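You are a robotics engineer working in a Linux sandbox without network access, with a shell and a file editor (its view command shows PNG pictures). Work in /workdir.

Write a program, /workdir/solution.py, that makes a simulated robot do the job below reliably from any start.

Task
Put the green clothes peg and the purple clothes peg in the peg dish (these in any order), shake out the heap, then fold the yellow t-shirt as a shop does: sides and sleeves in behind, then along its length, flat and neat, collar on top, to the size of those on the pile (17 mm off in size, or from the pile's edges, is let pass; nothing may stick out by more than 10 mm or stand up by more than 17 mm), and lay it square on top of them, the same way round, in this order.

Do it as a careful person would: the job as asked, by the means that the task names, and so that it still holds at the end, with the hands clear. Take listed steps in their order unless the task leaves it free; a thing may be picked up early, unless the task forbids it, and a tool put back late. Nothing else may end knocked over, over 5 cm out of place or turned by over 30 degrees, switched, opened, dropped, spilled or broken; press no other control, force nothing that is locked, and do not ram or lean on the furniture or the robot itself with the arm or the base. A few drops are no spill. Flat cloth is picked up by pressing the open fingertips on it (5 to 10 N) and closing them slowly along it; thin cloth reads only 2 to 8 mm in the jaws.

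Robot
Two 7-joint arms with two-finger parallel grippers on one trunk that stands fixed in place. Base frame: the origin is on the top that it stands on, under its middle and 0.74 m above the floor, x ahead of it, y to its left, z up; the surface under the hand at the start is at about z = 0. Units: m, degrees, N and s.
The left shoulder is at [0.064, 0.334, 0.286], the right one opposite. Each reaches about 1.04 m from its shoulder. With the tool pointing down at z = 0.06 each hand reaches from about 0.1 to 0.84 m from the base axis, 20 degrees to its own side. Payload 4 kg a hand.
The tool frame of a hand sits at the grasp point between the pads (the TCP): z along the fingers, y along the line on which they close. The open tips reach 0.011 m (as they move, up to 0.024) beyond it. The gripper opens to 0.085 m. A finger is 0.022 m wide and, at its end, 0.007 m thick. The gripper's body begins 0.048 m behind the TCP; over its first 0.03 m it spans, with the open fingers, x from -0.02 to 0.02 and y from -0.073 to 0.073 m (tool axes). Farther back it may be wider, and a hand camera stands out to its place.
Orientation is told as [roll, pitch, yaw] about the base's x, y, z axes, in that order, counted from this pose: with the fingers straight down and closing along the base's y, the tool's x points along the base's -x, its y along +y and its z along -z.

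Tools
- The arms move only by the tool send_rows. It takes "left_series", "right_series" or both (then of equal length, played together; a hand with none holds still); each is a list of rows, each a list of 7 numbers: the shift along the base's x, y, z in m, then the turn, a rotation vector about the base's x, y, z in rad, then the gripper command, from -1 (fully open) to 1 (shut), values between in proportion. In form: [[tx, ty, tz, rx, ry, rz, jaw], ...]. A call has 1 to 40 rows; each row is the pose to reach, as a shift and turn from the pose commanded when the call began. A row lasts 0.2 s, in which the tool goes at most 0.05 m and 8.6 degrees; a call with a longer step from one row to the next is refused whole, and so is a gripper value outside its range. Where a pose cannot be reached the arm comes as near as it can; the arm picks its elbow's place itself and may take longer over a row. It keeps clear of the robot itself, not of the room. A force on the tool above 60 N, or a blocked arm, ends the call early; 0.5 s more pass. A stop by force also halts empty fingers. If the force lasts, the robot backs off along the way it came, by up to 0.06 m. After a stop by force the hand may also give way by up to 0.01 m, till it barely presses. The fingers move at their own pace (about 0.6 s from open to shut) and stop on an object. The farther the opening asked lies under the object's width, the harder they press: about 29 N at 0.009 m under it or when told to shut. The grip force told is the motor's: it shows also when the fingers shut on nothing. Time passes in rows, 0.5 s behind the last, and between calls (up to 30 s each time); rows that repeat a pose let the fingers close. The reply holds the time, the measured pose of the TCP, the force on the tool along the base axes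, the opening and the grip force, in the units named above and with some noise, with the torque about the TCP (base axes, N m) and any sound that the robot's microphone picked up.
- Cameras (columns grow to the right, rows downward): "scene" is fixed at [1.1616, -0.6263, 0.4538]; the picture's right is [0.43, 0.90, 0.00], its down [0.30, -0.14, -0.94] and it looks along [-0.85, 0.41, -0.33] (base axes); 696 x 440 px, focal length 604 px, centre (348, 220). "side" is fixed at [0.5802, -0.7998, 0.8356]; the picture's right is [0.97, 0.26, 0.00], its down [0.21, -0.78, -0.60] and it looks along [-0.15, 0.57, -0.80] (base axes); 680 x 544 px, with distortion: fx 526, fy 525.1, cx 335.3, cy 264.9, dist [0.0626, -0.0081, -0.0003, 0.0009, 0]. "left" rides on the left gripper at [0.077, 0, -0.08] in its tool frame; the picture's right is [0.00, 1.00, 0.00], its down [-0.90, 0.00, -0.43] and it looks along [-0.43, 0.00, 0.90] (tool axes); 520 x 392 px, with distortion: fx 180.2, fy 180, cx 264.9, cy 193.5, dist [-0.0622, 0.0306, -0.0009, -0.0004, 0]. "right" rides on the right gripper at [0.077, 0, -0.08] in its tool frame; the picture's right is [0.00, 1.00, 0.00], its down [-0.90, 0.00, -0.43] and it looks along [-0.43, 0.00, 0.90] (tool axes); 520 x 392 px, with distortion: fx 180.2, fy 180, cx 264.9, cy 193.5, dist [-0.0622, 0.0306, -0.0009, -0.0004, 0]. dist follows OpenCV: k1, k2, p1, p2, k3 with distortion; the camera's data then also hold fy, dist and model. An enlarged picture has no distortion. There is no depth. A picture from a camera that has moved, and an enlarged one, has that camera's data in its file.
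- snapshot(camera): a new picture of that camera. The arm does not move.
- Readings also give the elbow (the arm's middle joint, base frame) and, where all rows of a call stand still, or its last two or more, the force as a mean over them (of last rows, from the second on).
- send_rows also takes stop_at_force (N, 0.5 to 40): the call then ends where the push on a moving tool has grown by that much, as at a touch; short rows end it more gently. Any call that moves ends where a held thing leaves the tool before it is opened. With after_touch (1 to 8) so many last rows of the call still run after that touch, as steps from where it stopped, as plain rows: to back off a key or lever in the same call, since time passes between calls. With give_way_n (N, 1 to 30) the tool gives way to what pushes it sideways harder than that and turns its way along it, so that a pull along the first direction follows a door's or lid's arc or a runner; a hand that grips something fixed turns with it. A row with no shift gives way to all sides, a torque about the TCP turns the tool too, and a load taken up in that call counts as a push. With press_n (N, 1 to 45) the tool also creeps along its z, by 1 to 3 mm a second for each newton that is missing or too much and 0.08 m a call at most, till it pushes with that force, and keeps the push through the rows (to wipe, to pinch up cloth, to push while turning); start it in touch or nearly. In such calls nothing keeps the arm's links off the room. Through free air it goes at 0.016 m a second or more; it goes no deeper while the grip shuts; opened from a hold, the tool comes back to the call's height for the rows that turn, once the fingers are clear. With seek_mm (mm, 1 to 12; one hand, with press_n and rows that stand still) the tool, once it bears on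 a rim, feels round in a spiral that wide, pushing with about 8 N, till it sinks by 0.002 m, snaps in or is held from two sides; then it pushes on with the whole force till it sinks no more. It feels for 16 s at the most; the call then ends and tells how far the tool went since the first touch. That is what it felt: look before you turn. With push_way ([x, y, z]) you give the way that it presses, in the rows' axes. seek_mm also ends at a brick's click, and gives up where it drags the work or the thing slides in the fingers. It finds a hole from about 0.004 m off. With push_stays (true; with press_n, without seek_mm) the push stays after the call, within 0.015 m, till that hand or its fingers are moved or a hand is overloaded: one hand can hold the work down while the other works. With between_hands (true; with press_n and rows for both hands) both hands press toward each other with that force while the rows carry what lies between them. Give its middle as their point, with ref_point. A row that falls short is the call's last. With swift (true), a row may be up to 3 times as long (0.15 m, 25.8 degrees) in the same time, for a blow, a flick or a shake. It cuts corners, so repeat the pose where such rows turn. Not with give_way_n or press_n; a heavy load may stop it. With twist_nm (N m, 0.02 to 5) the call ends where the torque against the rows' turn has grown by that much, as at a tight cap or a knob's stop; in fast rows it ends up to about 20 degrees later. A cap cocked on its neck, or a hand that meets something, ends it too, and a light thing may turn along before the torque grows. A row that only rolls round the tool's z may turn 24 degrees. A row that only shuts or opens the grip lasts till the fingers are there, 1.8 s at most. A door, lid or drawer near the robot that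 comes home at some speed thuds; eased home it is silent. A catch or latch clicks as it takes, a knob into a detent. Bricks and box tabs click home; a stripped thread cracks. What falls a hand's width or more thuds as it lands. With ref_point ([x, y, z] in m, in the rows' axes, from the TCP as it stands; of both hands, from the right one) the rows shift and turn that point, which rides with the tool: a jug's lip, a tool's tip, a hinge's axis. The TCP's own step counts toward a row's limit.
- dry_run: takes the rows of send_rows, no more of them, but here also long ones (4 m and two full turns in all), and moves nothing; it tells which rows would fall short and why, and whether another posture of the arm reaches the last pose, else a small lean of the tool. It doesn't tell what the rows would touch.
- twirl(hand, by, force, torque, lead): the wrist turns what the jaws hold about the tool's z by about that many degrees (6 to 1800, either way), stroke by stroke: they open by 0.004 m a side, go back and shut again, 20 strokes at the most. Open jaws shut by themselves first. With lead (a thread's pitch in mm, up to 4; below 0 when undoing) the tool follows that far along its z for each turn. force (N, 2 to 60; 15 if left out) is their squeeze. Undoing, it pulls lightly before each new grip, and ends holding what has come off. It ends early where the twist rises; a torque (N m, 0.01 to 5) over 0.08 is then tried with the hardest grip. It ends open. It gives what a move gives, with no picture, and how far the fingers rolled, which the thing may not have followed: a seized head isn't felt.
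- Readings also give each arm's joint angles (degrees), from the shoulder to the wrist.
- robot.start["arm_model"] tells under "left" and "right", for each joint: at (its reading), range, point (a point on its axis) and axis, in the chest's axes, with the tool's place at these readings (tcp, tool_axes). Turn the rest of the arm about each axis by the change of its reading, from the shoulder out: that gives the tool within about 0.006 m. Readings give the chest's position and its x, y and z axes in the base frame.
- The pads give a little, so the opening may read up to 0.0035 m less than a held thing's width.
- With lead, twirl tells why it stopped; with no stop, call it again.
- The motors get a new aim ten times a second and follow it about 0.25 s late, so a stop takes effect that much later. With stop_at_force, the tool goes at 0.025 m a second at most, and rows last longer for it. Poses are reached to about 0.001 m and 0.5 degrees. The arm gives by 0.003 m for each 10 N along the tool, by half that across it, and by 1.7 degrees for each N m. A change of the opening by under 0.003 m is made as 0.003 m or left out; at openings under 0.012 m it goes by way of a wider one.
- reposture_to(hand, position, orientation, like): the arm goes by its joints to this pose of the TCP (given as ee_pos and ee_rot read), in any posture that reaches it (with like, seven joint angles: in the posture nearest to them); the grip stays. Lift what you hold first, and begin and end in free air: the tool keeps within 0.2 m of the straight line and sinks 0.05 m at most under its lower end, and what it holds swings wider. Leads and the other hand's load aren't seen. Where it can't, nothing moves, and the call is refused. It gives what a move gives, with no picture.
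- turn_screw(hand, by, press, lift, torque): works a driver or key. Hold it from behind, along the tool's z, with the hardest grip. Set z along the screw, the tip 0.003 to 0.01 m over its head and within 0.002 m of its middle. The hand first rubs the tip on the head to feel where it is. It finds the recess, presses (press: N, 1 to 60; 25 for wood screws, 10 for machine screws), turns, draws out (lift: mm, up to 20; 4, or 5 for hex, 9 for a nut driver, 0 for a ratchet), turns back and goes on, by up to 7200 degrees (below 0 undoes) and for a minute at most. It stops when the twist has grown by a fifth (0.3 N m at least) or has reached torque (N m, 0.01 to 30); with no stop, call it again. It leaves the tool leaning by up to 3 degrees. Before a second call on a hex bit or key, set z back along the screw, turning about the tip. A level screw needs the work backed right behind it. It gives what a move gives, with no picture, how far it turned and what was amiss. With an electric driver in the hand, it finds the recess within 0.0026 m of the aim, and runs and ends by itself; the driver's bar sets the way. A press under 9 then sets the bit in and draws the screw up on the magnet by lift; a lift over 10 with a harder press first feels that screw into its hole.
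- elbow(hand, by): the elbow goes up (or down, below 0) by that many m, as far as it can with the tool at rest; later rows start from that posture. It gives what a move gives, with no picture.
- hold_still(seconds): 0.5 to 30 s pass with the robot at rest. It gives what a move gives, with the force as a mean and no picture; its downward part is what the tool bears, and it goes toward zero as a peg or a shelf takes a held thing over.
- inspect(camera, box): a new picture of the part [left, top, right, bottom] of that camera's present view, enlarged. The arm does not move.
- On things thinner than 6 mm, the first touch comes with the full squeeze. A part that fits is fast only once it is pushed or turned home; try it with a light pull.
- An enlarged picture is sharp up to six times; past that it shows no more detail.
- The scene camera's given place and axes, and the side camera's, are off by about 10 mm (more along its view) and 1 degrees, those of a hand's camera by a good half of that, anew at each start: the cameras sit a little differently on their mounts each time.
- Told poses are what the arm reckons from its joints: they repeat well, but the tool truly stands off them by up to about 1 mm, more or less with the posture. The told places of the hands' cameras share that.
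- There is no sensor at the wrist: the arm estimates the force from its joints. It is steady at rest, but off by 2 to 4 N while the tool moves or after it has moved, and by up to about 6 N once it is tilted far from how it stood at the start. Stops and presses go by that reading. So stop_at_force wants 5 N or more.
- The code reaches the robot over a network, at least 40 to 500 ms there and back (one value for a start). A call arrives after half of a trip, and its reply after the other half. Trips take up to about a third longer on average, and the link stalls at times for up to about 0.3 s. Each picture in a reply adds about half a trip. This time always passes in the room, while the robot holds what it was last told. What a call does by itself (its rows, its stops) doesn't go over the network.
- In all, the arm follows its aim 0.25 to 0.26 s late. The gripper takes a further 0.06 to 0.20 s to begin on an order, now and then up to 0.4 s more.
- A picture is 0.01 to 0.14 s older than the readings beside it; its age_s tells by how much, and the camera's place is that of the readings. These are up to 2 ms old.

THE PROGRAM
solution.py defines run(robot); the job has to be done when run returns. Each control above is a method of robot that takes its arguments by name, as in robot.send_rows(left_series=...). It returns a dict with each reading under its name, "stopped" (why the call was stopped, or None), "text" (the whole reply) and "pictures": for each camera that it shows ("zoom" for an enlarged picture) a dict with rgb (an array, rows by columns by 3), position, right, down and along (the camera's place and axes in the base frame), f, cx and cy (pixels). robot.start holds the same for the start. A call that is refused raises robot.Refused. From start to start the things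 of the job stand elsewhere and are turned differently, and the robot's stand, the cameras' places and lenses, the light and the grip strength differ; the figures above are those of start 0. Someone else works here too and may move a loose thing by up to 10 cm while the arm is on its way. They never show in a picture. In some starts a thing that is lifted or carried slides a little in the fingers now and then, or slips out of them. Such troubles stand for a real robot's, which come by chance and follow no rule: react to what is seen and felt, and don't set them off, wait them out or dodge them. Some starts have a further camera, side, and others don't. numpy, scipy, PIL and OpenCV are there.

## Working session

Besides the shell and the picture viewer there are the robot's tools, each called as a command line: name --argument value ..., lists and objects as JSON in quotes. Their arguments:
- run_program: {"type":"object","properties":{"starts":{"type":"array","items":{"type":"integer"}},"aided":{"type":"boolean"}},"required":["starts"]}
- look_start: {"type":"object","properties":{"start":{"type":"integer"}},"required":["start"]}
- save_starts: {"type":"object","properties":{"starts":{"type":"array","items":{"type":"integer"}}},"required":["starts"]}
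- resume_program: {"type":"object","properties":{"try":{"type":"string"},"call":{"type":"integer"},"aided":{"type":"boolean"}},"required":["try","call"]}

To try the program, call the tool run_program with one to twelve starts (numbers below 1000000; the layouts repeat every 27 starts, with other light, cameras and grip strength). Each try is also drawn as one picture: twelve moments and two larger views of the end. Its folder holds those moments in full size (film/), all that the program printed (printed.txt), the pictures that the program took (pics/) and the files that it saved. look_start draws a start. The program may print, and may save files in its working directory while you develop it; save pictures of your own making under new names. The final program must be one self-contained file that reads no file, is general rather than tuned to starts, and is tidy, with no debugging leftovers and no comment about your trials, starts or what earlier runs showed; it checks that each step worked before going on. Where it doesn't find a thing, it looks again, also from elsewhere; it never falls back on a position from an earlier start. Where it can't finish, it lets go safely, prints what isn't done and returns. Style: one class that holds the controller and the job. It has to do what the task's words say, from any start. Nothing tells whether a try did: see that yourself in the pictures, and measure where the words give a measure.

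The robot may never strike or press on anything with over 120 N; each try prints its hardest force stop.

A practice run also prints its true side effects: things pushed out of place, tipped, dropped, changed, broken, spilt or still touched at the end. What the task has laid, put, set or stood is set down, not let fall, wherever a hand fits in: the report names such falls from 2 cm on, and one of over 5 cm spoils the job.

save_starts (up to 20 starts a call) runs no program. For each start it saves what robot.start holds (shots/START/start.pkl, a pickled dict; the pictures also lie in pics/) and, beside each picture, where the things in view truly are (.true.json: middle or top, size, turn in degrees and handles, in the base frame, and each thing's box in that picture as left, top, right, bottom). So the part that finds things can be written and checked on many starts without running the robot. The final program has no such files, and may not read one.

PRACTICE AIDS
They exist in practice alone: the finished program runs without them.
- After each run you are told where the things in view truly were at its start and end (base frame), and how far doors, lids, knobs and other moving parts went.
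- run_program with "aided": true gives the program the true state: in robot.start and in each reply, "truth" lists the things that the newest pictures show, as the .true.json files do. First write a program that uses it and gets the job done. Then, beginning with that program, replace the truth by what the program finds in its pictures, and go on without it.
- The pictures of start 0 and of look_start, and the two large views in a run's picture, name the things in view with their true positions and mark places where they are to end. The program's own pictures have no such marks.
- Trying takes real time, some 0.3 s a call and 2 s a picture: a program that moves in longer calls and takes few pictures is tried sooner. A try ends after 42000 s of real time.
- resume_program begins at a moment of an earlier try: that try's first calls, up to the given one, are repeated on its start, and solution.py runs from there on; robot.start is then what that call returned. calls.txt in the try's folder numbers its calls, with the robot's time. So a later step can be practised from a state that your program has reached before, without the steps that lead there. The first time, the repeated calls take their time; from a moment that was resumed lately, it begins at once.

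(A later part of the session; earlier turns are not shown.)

View /workdir/view/cat.png

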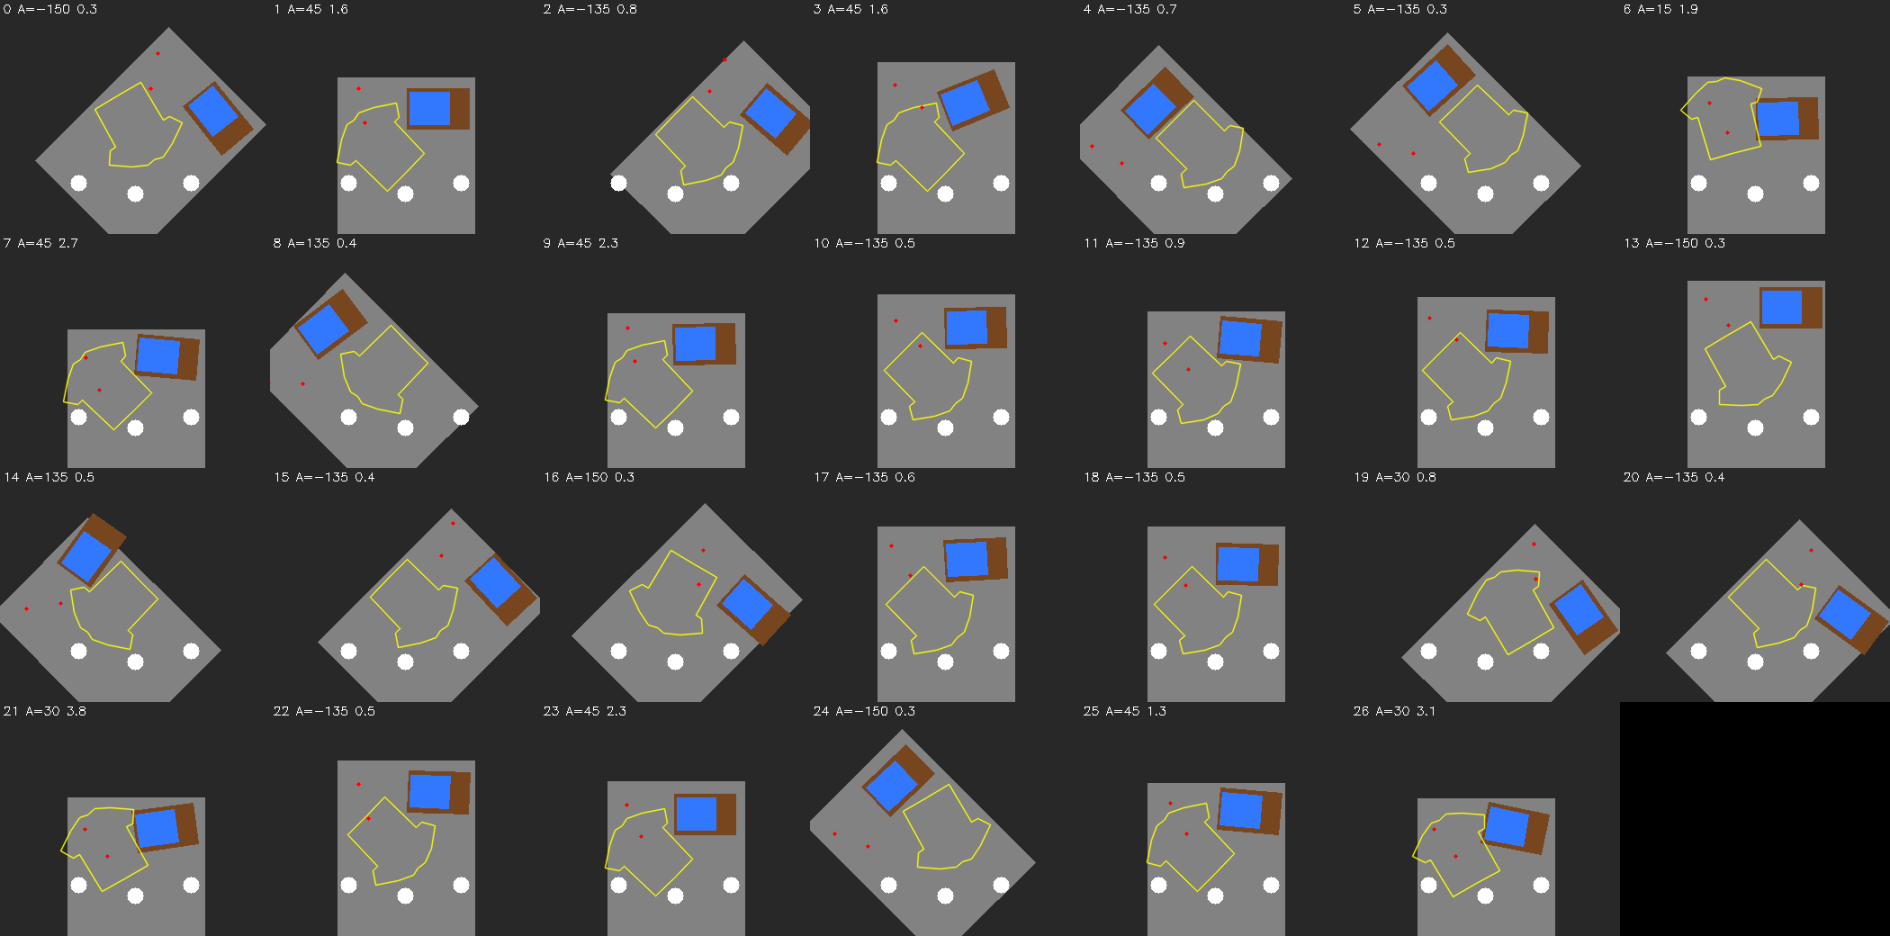

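```bash
cd /workdir; ls; wc -l src/*; cat src/a_head.py src/b_arms.py
```

```text
dev
pics
runs
shots
solution.py
src
start0
view
   56 src/a_head.py
  173 src/b_arms.py
  186 src/c_vision.py
    7 src/d_things.py
  325 src/e_job.py
   15 src/y_dev.py
   12 src/z_run.py
  774 total
"""Puts two pegs in their dish, spreads a heaped t-shirt, folds it and lays it on the pile."""
import itertools

import cv2
import numpy as np
from scipy import ndimage
from scipy.optimize import least_squares, minimize
from scipy.spatial.transform import Rotation


# ---------------------------------------------------------------- plane geometry

CORNERS = np.array([[-1, -1], [1, -1], [1, 1], [-1, 1]]) / 2


def unit(v):
    return np.asarray(v, float) / max(np.linalg.norm(v), 1e-9)


def heading(v):
    return np.degrees(np.arctan2(v[1], v[0]))


def toward(angle):
    return np.array([np.cos(np.radians(angle)), np.sin(np.radians(angle))])


def wrap(angle):
    return (angle + 180) % 360 - 180


def outer(frame, points):
    """From a frame (x, y, heading of its y axis) to the base."""
    return frame[:2] + np.asarray(points, float) @ [toward(frame[2] - 90), toward(frame[2])]


def inner(frame, points):
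    """From the base to a frame."""
    return (np.asarray(points, float) - frame[:2]) @ np.transpose([toward(frame[2] - 90), toward(frame[2])])


def moved(frame, x=0.0, y=0.0, turn=0.0):
    return np.array([*outer(frame, (x, y)), frame[2] + turn])


def box_distance(frame, size, points):
    """How far points lie outside a rectangle round the frame's origin; below 0 inside."""
    over = np.abs(inner(frame, points)) - np.asarray(size) / 2
    return np.linalg.norm(np.maximum(over, 0), axis=-1) + np.minimum(over.max(-1), 0)


def tight_box(points):
    """Frame and size of the least rectangle round points, its y axis along the longer side."""
    centre, size, turn = cv2.minAreaRect(np.float32(points * 1000))
    return np.array([*np.divide(centre, 1000), turn + 90 * (size[0] < size[1])]), np.sort(size) / 1000


# ---------------------------------------------------------------- the arms
# A pose is [fingertip x, y, z, lean toward x, lean toward y, yaw, opening], in m and degrees.

HANDS = ('left', 'right')
SHOULDER = {'left': np.array([0.06, 0.33, 0.286]), 'right': np.array([0.06, -0.33, 0.286])}
UPPER_ARM, FOREARM, HAND = 0.421, 0.314, 0.333
OPEN = 0.085
LENS = np.array([0.077, 0, -0.091])     # a hand's camera, in tool axes from the open fingertips
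# Balls (x, y, z, radius) that enclose a hand, in tool axes from the fingertips, and the trunk.
HAND_BALLS = np.array([[0, 0, -0.035, 0.022], [0, 0.032, -0.08, 0.026], [0, -0.032, -0.08, 0.026],
                       [0, 0, -0.125, 0.042], [0, 0, -0.18, 0.045], [0, 0, -0.25, 0.047], [0, 0, -0.325, 0.058],
                       [0.08, 0, -0.108, 0.028], [-0.055, 0.025, -0.175, 0.024], [-0.055, -0.025, -0.175, 0.024]])
TRUNK_BALLS = np.array([[-0.1 * z, 0, z, 0.045 if z < 0.1 else 0.03] for z in np.arange(0.03, 0.9, 0.06)]
                       + [[0.06, y, z, 0.05 if z < 0.2 else 0.062]
                          for y in (-0.33, 0.33) for z in (0.04, 0.12, 0.2, 0.286)])
LEANS = np.array([(x, y) for x in range(-48, 49, 6) for y in range(-48, 49, 6) if np.hypot(x, y) < 50], float)


def pose(xy, z, closing, gap=0.0, lean=(0, 0)):
    """A pose whose fingers close along the heading `closing`."""
    return np.array([xy[0], xy[1], z, lean[0], lean[1], closing - 90, gap], float)


def changed(p, shift=(0, 0, 0), **new):
    p = p.copy()
    p[:3] += shift
    for name, value in new.items():
        p[dict(xy=slice(0, 2), z=2, lean=slice(3, 5), yaw=5, gap=6)[name]] = value
    return p


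REST = {'left': pose((0.40, 0.30), 0.34, 270, OPEN), 'right': pose((0.40, -0.30), 0.34, 270, OPEN)}


def turn_of(p):
    zero = np.zeros(p.shape[:-1])
    return (Rotation.from_rotvec(np.stack([p[..., 4], -p[..., 3], zero], -1), degrees=True)
            * Rotation.from_rotvec(np.stack([zero, zero, p[..., 5]], -1), degrees=True))


def tool_axes(p):
    return turn_of(p).as_matrix() * [-1, 1, -1]


def tip_reach(gap):
    """How far the fingertips stand beyond the TCP at this opening."""
    return np.interp(gap, [0, 0.02, 0.04, 0.06, OPEN], [0.0243, 0.0236, 0.0215, 0.0179, 0.011])


def tcp_of(p):
    return p[:3] - tool_axes(p)[:, 2] * tip_reach(p[6])


def roll_of(hand, p):
    """The wrist's roll from the middle of its range."""
    return p[..., 5] - 180 - heading((p[..., :2] - SHOULDER[hand][:2]).T)


def overlap(a, b):
    """By how much two sets of balls lack their clearance."""
    apart = np.linalg.norm(a[..., :, None, :3] - b[..., None, :, :3], axis=-1) - a[..., :, None, 3] - b[..., None, :, 3]
    return np.maximum(0.022 - apart.min((-1, -2)), 0)


def arm_model(hand, poses):
    """How far each pose is from what the arm can do (m), and the balls that enclose the arm there."""
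    axes, shoulder = tool_axes(poses), SHOULDER[hand]
    wrist = poses[:, :3] - HAND * axes[:, :, 2]
    out = wrist - shoulder
    far, level = np.linalg.norm(out, axis=1), np.hypot(out[:, 0], out[:, 1]) + 1e-9
    pitch = np.arctan2(out[:, 2], level) + np.arccos(
        np.clip((far ** 2 + UPPER_ARM ** 2 - FOREARM ** 2) / (2 * far * UPPER_ARM), -1, 1))
    elbow = shoulder + UPPER_ARM * np.c_[out[:, :2] * (np.cos(pitch) / level)[:, None], np.sin(pitch)]
    forearm = (wrist - elbow) / np.linalg.norm(wrist - elbow, axis=1)[:, None]
    bend = np.degrees(np.arccos(np.clip((forearm * axes[:, :, 2]).sum(1), -1, 1)))
    hinge = np.cross(forearm, axes[:, :, 2])
    hinge *= (np.sign(hinge[:, 1] * out[:, 0] - hinge[:, 0] * out[:, 1]) / (np.linalg.norm(hinge, axis=1) + 1e-9))[:, None]
    roll = np.degrees(np.arccos(np.clip(-(hinge * axes[:, :, 1]).sum(1), -1, 1)))
    links = [wrist + (elbow - wrist) * k for k in (0.25, 0.5, 0.75, 1)] + [elbow + (shoulder - elbow) * k for k in (0.2, 0.4, 0.6)]
    centres = np.concatenate([poses[:, None, :3] + HAND_BALLS[:, :3] @ axes.transpose(0, 2, 1), np.stack(links, 1)], 1)
    radii = np.r_[HAND_BALLS[:, 3], 0.045, 0.045, 0.048, 0.06, 0.048, 0.048, 0.048]
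    balls = np.concatenate([centres, np.broadcast_to(radii[:, None], centres.shape[:2] + (1,))], 2)
    lack = np.maximum([far - 0.712, 0.262 - far, 0.14 - level, 0.002 * (bend - 108), 0.002 * (12 - bend),
                       0.002 * (roll - 160), 0.012 - (centres[:, 1:, 2] - radii[1:]).min(1)], 0).sum(0)
    return lack + overlap(balls, TRUNK_BALLS), balls


def ease(poses, firm=False):
    """Cost and poses with the least leans that let the hands be there together. Firm: keep both fingertips level."""
    best = {}
    for hand, p in poses.items():
        tries = np.tile(p, (len(LEANS), 1))
        tries[:, 3:5] += LEANS @ [toward(p[5] + 90), toward(p[5])]
        lack, balls = arm_model(hand, tries)
        cost = 40 * lack + np.hypot(*LEANS.T) / 300 + firm * (np.abs(LEANS[:, 0]) / 15 + np.hypot(*LEANS.T) / 300)
        keep = np.argsort(cost)[:40]
        best[hand] = tries[keep], cost[keep], balls[keep]
    if len(best) == 1:
        return best[hand][1][0], {hand: best[hand][0][0]}
    (left, left_cost, left_balls), (right, right_cost, right_balls) = best['left'], best['right']
    cost = left_cost[:, None] + right_cost
    if overlap(left_balls[0], right_balls[0]):
        cost += 40 * overlap(left_balls[:, None], right_balls[None])
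    i, j = np.unravel_index(cost.argmin(), cost.shape)
    return cost[i, j], {'left': left[i], 'right': right[j]}


def between(path, step=0.04, turn=10):
    """A path (a list of poses by hand) cut into steps."""
    dense = [path[0]]
    for a, b in zip(path, path[1:]):
        count = 1 + int(max(max(np.linalg.norm(b[h][:3] - a[h][:3]) / step,
                                np.linalg.norm(b[h][3:6] - a[h][3:6]) / turn) for h in a))
        dense += [{h: a[h] + (b[h] - a[h]) * k / count for h in a} for k in range(1, count + 1)]
    return dense


def strain(path):
    """The most by which the arms fall short or come too near each other along a path."""
    dense = between(path)
    arms = [arm_model(hand, np.array([step[hand] for step in dense])) for hand in dense[0]]
    return (sum(arm[0] for arm in arms) + (overlap(arms[0][1], arms[1][1]) if len(arms) > 1 else 0)).max()


def share(tracks, hands=HANDS, firm=(0,), flips=(0, 180)):
    """Cost and path of the easiest way to give each track (a list of poses) to a hand."""
    best = np.inf, None
    for names in itertools.permutations(hands, len(tracks)):
        for turns in itertools.product(flips, repeat=len(tracks)):
            given = {hand: np.array(track) for hand, track in zip(names, tracks)}
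            for (hand, track), turn in zip(given.items(), turns):
                roll = roll_of(hand, track[0])
                track[:, 5] += wrap(roll + turn) - roll
            roll = [np.abs(roll_of(hand, track)).max() for hand, track in given.items()]
            cost, path = sum(roll) / 5000 + (max(roll) > 175) * 100, []
            for k in range(len(tracks[0])):
                if cost >= best[0]:
                    break
                more, poses = ease({hand: track[k] for hand, track in given.items()}, k in firm)
                cost, path = cost + more, path + [poses]
            else:
                best = min(best, (cost + 40 * strain(path), path), key=lambda found: found[0])
    return best


def carry(track):
    """Cost and path of the easiest way for one hand to follow a track while what it holds stays level."""
    best = np.inf, None
    for hand, turn in itertools.product(HANDS, (0, 180)):
        poses = np.array(track)
        poses[:, 5] += wrap(roll_of(hand, poses[0]) + turn) - roll_of(hand, poses[0])
        tries = np.repeat(poses[:, None], len(LEANS), 1)
        for p in tries:
            p[:, 3:5] = LEANS @ [toward(p[0, 5] + 90), toward(p[0, 5])] / 2
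        roll = np.abs(roll_of(hand, poses)).max()
        cost = (sum(40 * arm_model(hand, p)[0] for p in tries) + np.hypot(*LEANS.T) / 400 + np.abs(LEANS[:, 0]) / 200
                + roll / 5000 + (roll > 165) * 100)
        best = min(best, (cost.min(), [{hand: p} for p in tries[:, cost.argmin()]]), key=lambda found: found[0])
    return best


def viewpoints(hand, point, distance):
    """Poses from which the clear part of the hand's picture is centred on a point, and how awkward each is."""
    out = heading(point[:2] - SHOULDER[hand][:2])
    poses = np.array([pose((0, 0), 0, out + yaw + 90, OPEN, toward(out) * tilt + toward(out + yaw + 180) * 8)
                      for yaw in range(30, 331, 15) for tilt in range(-24, 50, 4)])
    axes = tool_axes(poses)
    sight = axes @ unit([-0.14, 0, 1])
    poses[:, :3] = point - distance * sight - axes @ LENS
    lack, balls = arm_model(hand, poses)
    return poses, 40 * lack + np.degrees(np.arccos(np.clip(-sight[:, 2], -1, 1))) / 100, balls
```

```bash
cd /workdir; cat src/c_vision.py src/d_things.py
```

```text
# ---------------------------------------------------------------- pictures


def camera_of(picture, fix):
    """Place and axes of a camera, put right by a shift and a turn in its own axes."""
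    axes = np.array([picture['right'], picture['down'], picture['along']], float)
    return picture['position'] + fix[:3] @ axes, Rotation.from_rotvec(fix[3:]).as_matrix() @ axes


def raster(centre, half, cell):
    """The base's x and y at each cell of a square map."""
    steps = np.arange(-half, half, cell)
    return np.stack(np.meshgrid(centre[0] + steps, centre[1] + steps), -1)


def top_view(picture, fix, cells, z):
    """What a picture shows at the cells of a map at height z, and where it shows anything."""
    place, axes = camera_of(picture, fix)
    rays = (np.dstack([cells, np.full(cells.shape[:2], z)]) - place) @ axes.T
    x, y = (rays[..., k] / np.maximum(rays[..., 2], 1e-3) for k in (0, 1))
    fingers = (y > 0.11 + 0.8 * picture['gap']) & (np.abs(x) < 0.28 + 7 * picture['gap'])
    seen = (np.abs(x) < 1.5) & (y > -1.2) & (y < 0.33) & ~fingers
    x, y = x * seen, y * seen
    if picture.get('dist') is not None:
        k1, k2, p1, p2, k3 = picture['dist']
        r = x * x + y * y
        x, y = x * k + 2 * p1 * x * y + p2 * (r + 2 * x * x), y * k + p1 * (r + 2 * y * y) + 2 * p2 * x * y
    u, v = picture['cx'] - 0.5 + picture['f'] * x, picture['cy'] - 0.5 + picture.get('fy', picture['f']) * y
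    rows, columns = picture['rgb'].shape[:2]
    seen &= (u > 1) & (v > 1) & (u < columns - 2) & (v < rows - 2)
    colour = cv2.remap(np.float32(picture['rgb']), np.float32(u), np.float32(v), cv2.INTER_LINEAR)
    return colour * seen[..., None], seen


def blur(image, sigma):
    return cv2.GaussianBlur(np.float32(image), (0, 0), sigma)


def disc(radius):
    return cv2.getStructuringElement(cv2.MORPH_ELLIPSE, (2 * radius + 1,) * 2)


def opened(mask, radius):
    return cv2.morphologyEx(np.uint8(mask), cv2.MORPH_OPEN, disc(radius)) > 0


def closed(mask, radius):
    return cv2.morphologyEx(np.uint8(mask), cv2.MORPH_CLOSE, disc(radius)) > 0


def largest(mask):
    labels, count = ndimage.label(mask)
    return labels == 1 + np.bincount(labels.ravel())[1:].argmax() if count else mask


def grain(colour, seen):
    """The fine texture of a top view, of equal contrast everywhere."""
    grey = np.log(colour.mean(2) + 8)
    fine = blur(grey, 0.8) - blur(grey, 3)
    return np.float32(fine / np.sqrt(blur(fine ** 2, 8) + 1e-4) * (cv2.erode(np.uint8(seen), disc(5)) > 0))


def grain_matches(a, b, half=12, reach=14):
    """Cells (column, row) of two grain maps that show the same spot."""
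    found, edge = [], half + reach
    for row, column in itertools.product(range(edge, len(a) - edge, 2 * half), repeat=2):
        patch = a[row - half:row + half, column - half:column + half]
        if not patch.all() or not b[row, column]:
            continue
        score = cv2.matchTemplate(b[row - edge:row + edge, column - edge:column + edge], patch, cv2.TM_CCORR_NORMED)
        j, i = np.unravel_index(score.argmax(), score.shape)
        if score[j, i] > 0.55 and min(i, j) > 0 and max(i, j) < 2 * reach and np.sort(score, None)[-25] < 0.5 * score[j, i]:
            peak = [(v[0] - v[2]) / (2 * (v[0] - 2 * v[1] + v[2])) for v in (score[j, i - 1:i + 2], score[j - 1:j + 2, i])]
            found.append([column, row, column + i - reach + peak[0], row + j - reach + peak[1]])
    return np.reshape(found, (-1, 2, 2))


def calibrate(shots, cell=0.002):
    """The fixes of the hands' cameras under which all their pictures of the counter agree."""
    cells, fixes = raster((0.35, 0), 0.6, cell), np.zeros((2, 6))
    for _ in range(2):
        grains = [grain(*top_view(picture, fixes[HANDS.index(hand)], cells, 0)) for hand, picture in shots]
        sights = []
        for pair in itertools.combinations(range(len(shots)), 2):
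            spots = cells[0, 0] + (grain_matches(grains[pair[0]], grains[pair[1]]) - 0.5) * cell
            for side, (hand, picture) in enumerate(shots[k] for k in pair):
                place, axes = camera_of(picture, fixes[HANDS.index(hand)])
                sights.append((HANDS.index(hand), picture, (np.c_[spots[:, side], np.zeros(len(spots))] - place) @ axes.T))

        def misfit(values):
            hits = []
            for k, picture, rays in sights:
                place, axes = camera_of(picture, values.reshape(2, 6)[k])
                rays = rays @ axes
                hits.append(place[:2] - rays[:, :2] * place[2] / rays[:, 2:])
            return np.r_[(np.vstack(hits[::2]) - np.vstack(hits[1::2])).ravel(), values * 0.05]

        fit = least_squares(misfit, fixes.ravel(), loss='cauchy', f_scale=0.001)
        fixes = fit.x.reshape(2, 6)
    errors = np.abs(fit.fun[:-12])
    return dict(zip(HANDS, fixes)), int((errors < 0.002).sum() // 2), np.median(errors) if len(errors) else 1.0


def find_counter(views, cells):
    """Frame and size of the rectangle in which the top views agree, and the cells where it is bare."""
    grains = [grain(colour, seen) for colour, seen in views]
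    agree = np.max([blur(a * b, 6) for a, b in itertools.combinations(grains, 2)], 0)
    bare = largest(opened(agree > 0.45, 10))
    frame, size = tight_box(cells[bare])
    return frame, size - 0.02, bare


def tinted(colour, name):
    """Where a top view, balanced so that the counter is grey, has this colour."""
    r, g, b = np.moveaxis(blur(colour, 0.7) + 0.02, 2, 0)
    yellow = (b < 0.55 * g) & (g > 0.66 * r) & (g < 1.12 * r) & (g > 0.3)
    return {'yellow': yellow,
            'blue': (r < 0.62 * b) & (g > 1.25 * r) & (b > 1.1 * g) & (b > 0.2),
            'green': (r < 0.7 * g) & (b < 0.8 * g) & (g > 0.25),
            'purple': (g < 0.68 * b) & (r > 1.2 * g) & (r < 0.95 * b) & (b > 0.25),
            'red': (g < 0.5 * r) & (b < 0.55 * r) & (r > 0.3),
            'brown': (b < 0.66 * r) & (g < 0.88 * r) & (b < g) & ~yellow}[name]


def straighten(frame, points, band):
    """Frame and size of a four-sided patch: its y axis midway between the long sides, its origin in the middle."""
    for _ in range(3):
        x, y = inner(frame, points).T
        levels = np.linspace(*(y.min() + np.ptp(y) * np.array(band)), 12)
        sides = np.array([np.percentile(x[np.abs(y - level) < 0.005], (0.5, 99.5)) for level in levels])
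        slope, middle = np.polyfit(levels, sides.mean(1), 1)
        frame = moved(frame, middle, (y.min() + y.max()) / 2, -np.degrees(np.arctan(slope)))
    return frame, np.array([np.median(np.diff(sides)), np.ptp(y)])


def find_pile(points):
    """Frame (y toward the collar, whose tips stand out from that end) and size of the pile's top."""
    frame, size = straighten(tight_box(points)[0], points, (0.15, 0.8))
    y = inner(frame, points)[:, 1]
    if (y > size[1] / 2 - 0.012).sum() > (y < 0.012 - size[1] / 2).sum():
        frame = moved(frame, turn=180)
    frame = straighten(frame, points, (0.12, 0.82))[0]
    return frame, np.ptp(inner(frame, points), axis=0)


def find_dish(colour, seen, cells, guess=None):
    """Frame of the rim that is whiter than its surroundings, and how clearly: about a quarter for each side."""
    white = blur(np.log(colour.min(2) + 0.05), 0.7)
    weight = np.float32(seen & ~ndimage.binary_dilation(tinted(colour, 'green') | tinted(colour, 'purple'), iterations=2))
    along = np.linspace(-0.36, 0.36, 24)[:, None]
    sides = [(normal * DISH / 2 + along * normal[::-1] * DISH, normal) for normal in np.array([[1, 0], [-1, 0], [0, 1], [0, -1]])]
    bands = np.array([[edge + normal * out for out in (-0.002, 0.003, -0.01)] for edge, normal in sides])

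    def clearness(frames):
        axes = np.stack([toward(frames[:, 2] - 90).T, toward(frames[:, 2]).T], 1)
        spots = np.float32((frames[:, None, :2] + bands.reshape(-1, 2) @ axes - cells[0, 0]) * 1000)
        value, known = (cv2.remap(image, spots, None, cv2.INTER_LINEAR).reshape(-1, *bands.shape[:3]) for image in (white, weight))
        known = known[:, :, 0] * known[:, :, 1]
        outside, inside = (((value[:, :, 0] - value[:, :, k]) * known).sum(-1) / (known.sum(-1) + 1) for k in (1, 2))
        rough = (np.abs(np.diff(value[:, :, 0])) * known[..., 1:] * known[..., :-1]).mean(-1)
        return (np.minimum(outside - rough, 0.2) * 5 + 0.03 * outside + 0.2 * np.minimum(inside, 0.1)).mean(1)

    if guess is None:
        even = cv2.erode(np.where(weight > 0, white, 9).astype('f4'), disc(12)) > np.percentile(white[seen], 90) - 0.9
        places = np.vstack([cells[0, 0], cells[::3, ::3][(even & seen)[::3, ::3]]])
        tries = np.vstack([np.c_[places, np.full(len(places), angle)] for angle in range(0, 180, 5)])
        scores = np.concatenate([clearness(part) for part in np.array_split(tries, len(tries) // 5000 + 1)])
        guess = tries[np.argsort(-scores)[:20], None]
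    tries = guess + np.array([*itertools.product(*[np.arange(-3, 4) / 1000] * 2, range(-3, 4))])
    scores = clearness(tries.reshape(-1, 3))
    return tries.reshape(-1, 3)[scores.argmax()], scores.max()


def find_peg(colour, cells, name, allowed):
    """Frame (y along it) and points of the peg of this colour, or None."""
    labels, count = ndimage.label(closed(opened(tinted(colour, name) & allowed, 1), 3))
    for label in 1 + np.argsort(-np.bincount(labels.ravel())[1:]):
        points = cells[labels == label]
        frame, size = tight_box(points)
        if 0.05 < size[1] < 0.095 and 0.007 < size[0] < 0.035:
            frame[2] = heading(np.linalg.eigh(np.cov(points.T))[1][:, 1])
            return moved(frame, np.mean(np.percentile(inner(frame, points)[:, 0], (5, 95)))), points
    return None


# ---------------------------------------------------------------- the things

BOARD_TOP, PILE_TOP, DISH_FLOOR, DISH_RIM = 0.012, 0.054, 0.004, 0.030
BOARD, PILE, DISH = (0.24, 0.36), (0.189, 0.229), (0.08, 0.11)
PEGS = ('green', 'purple')
```

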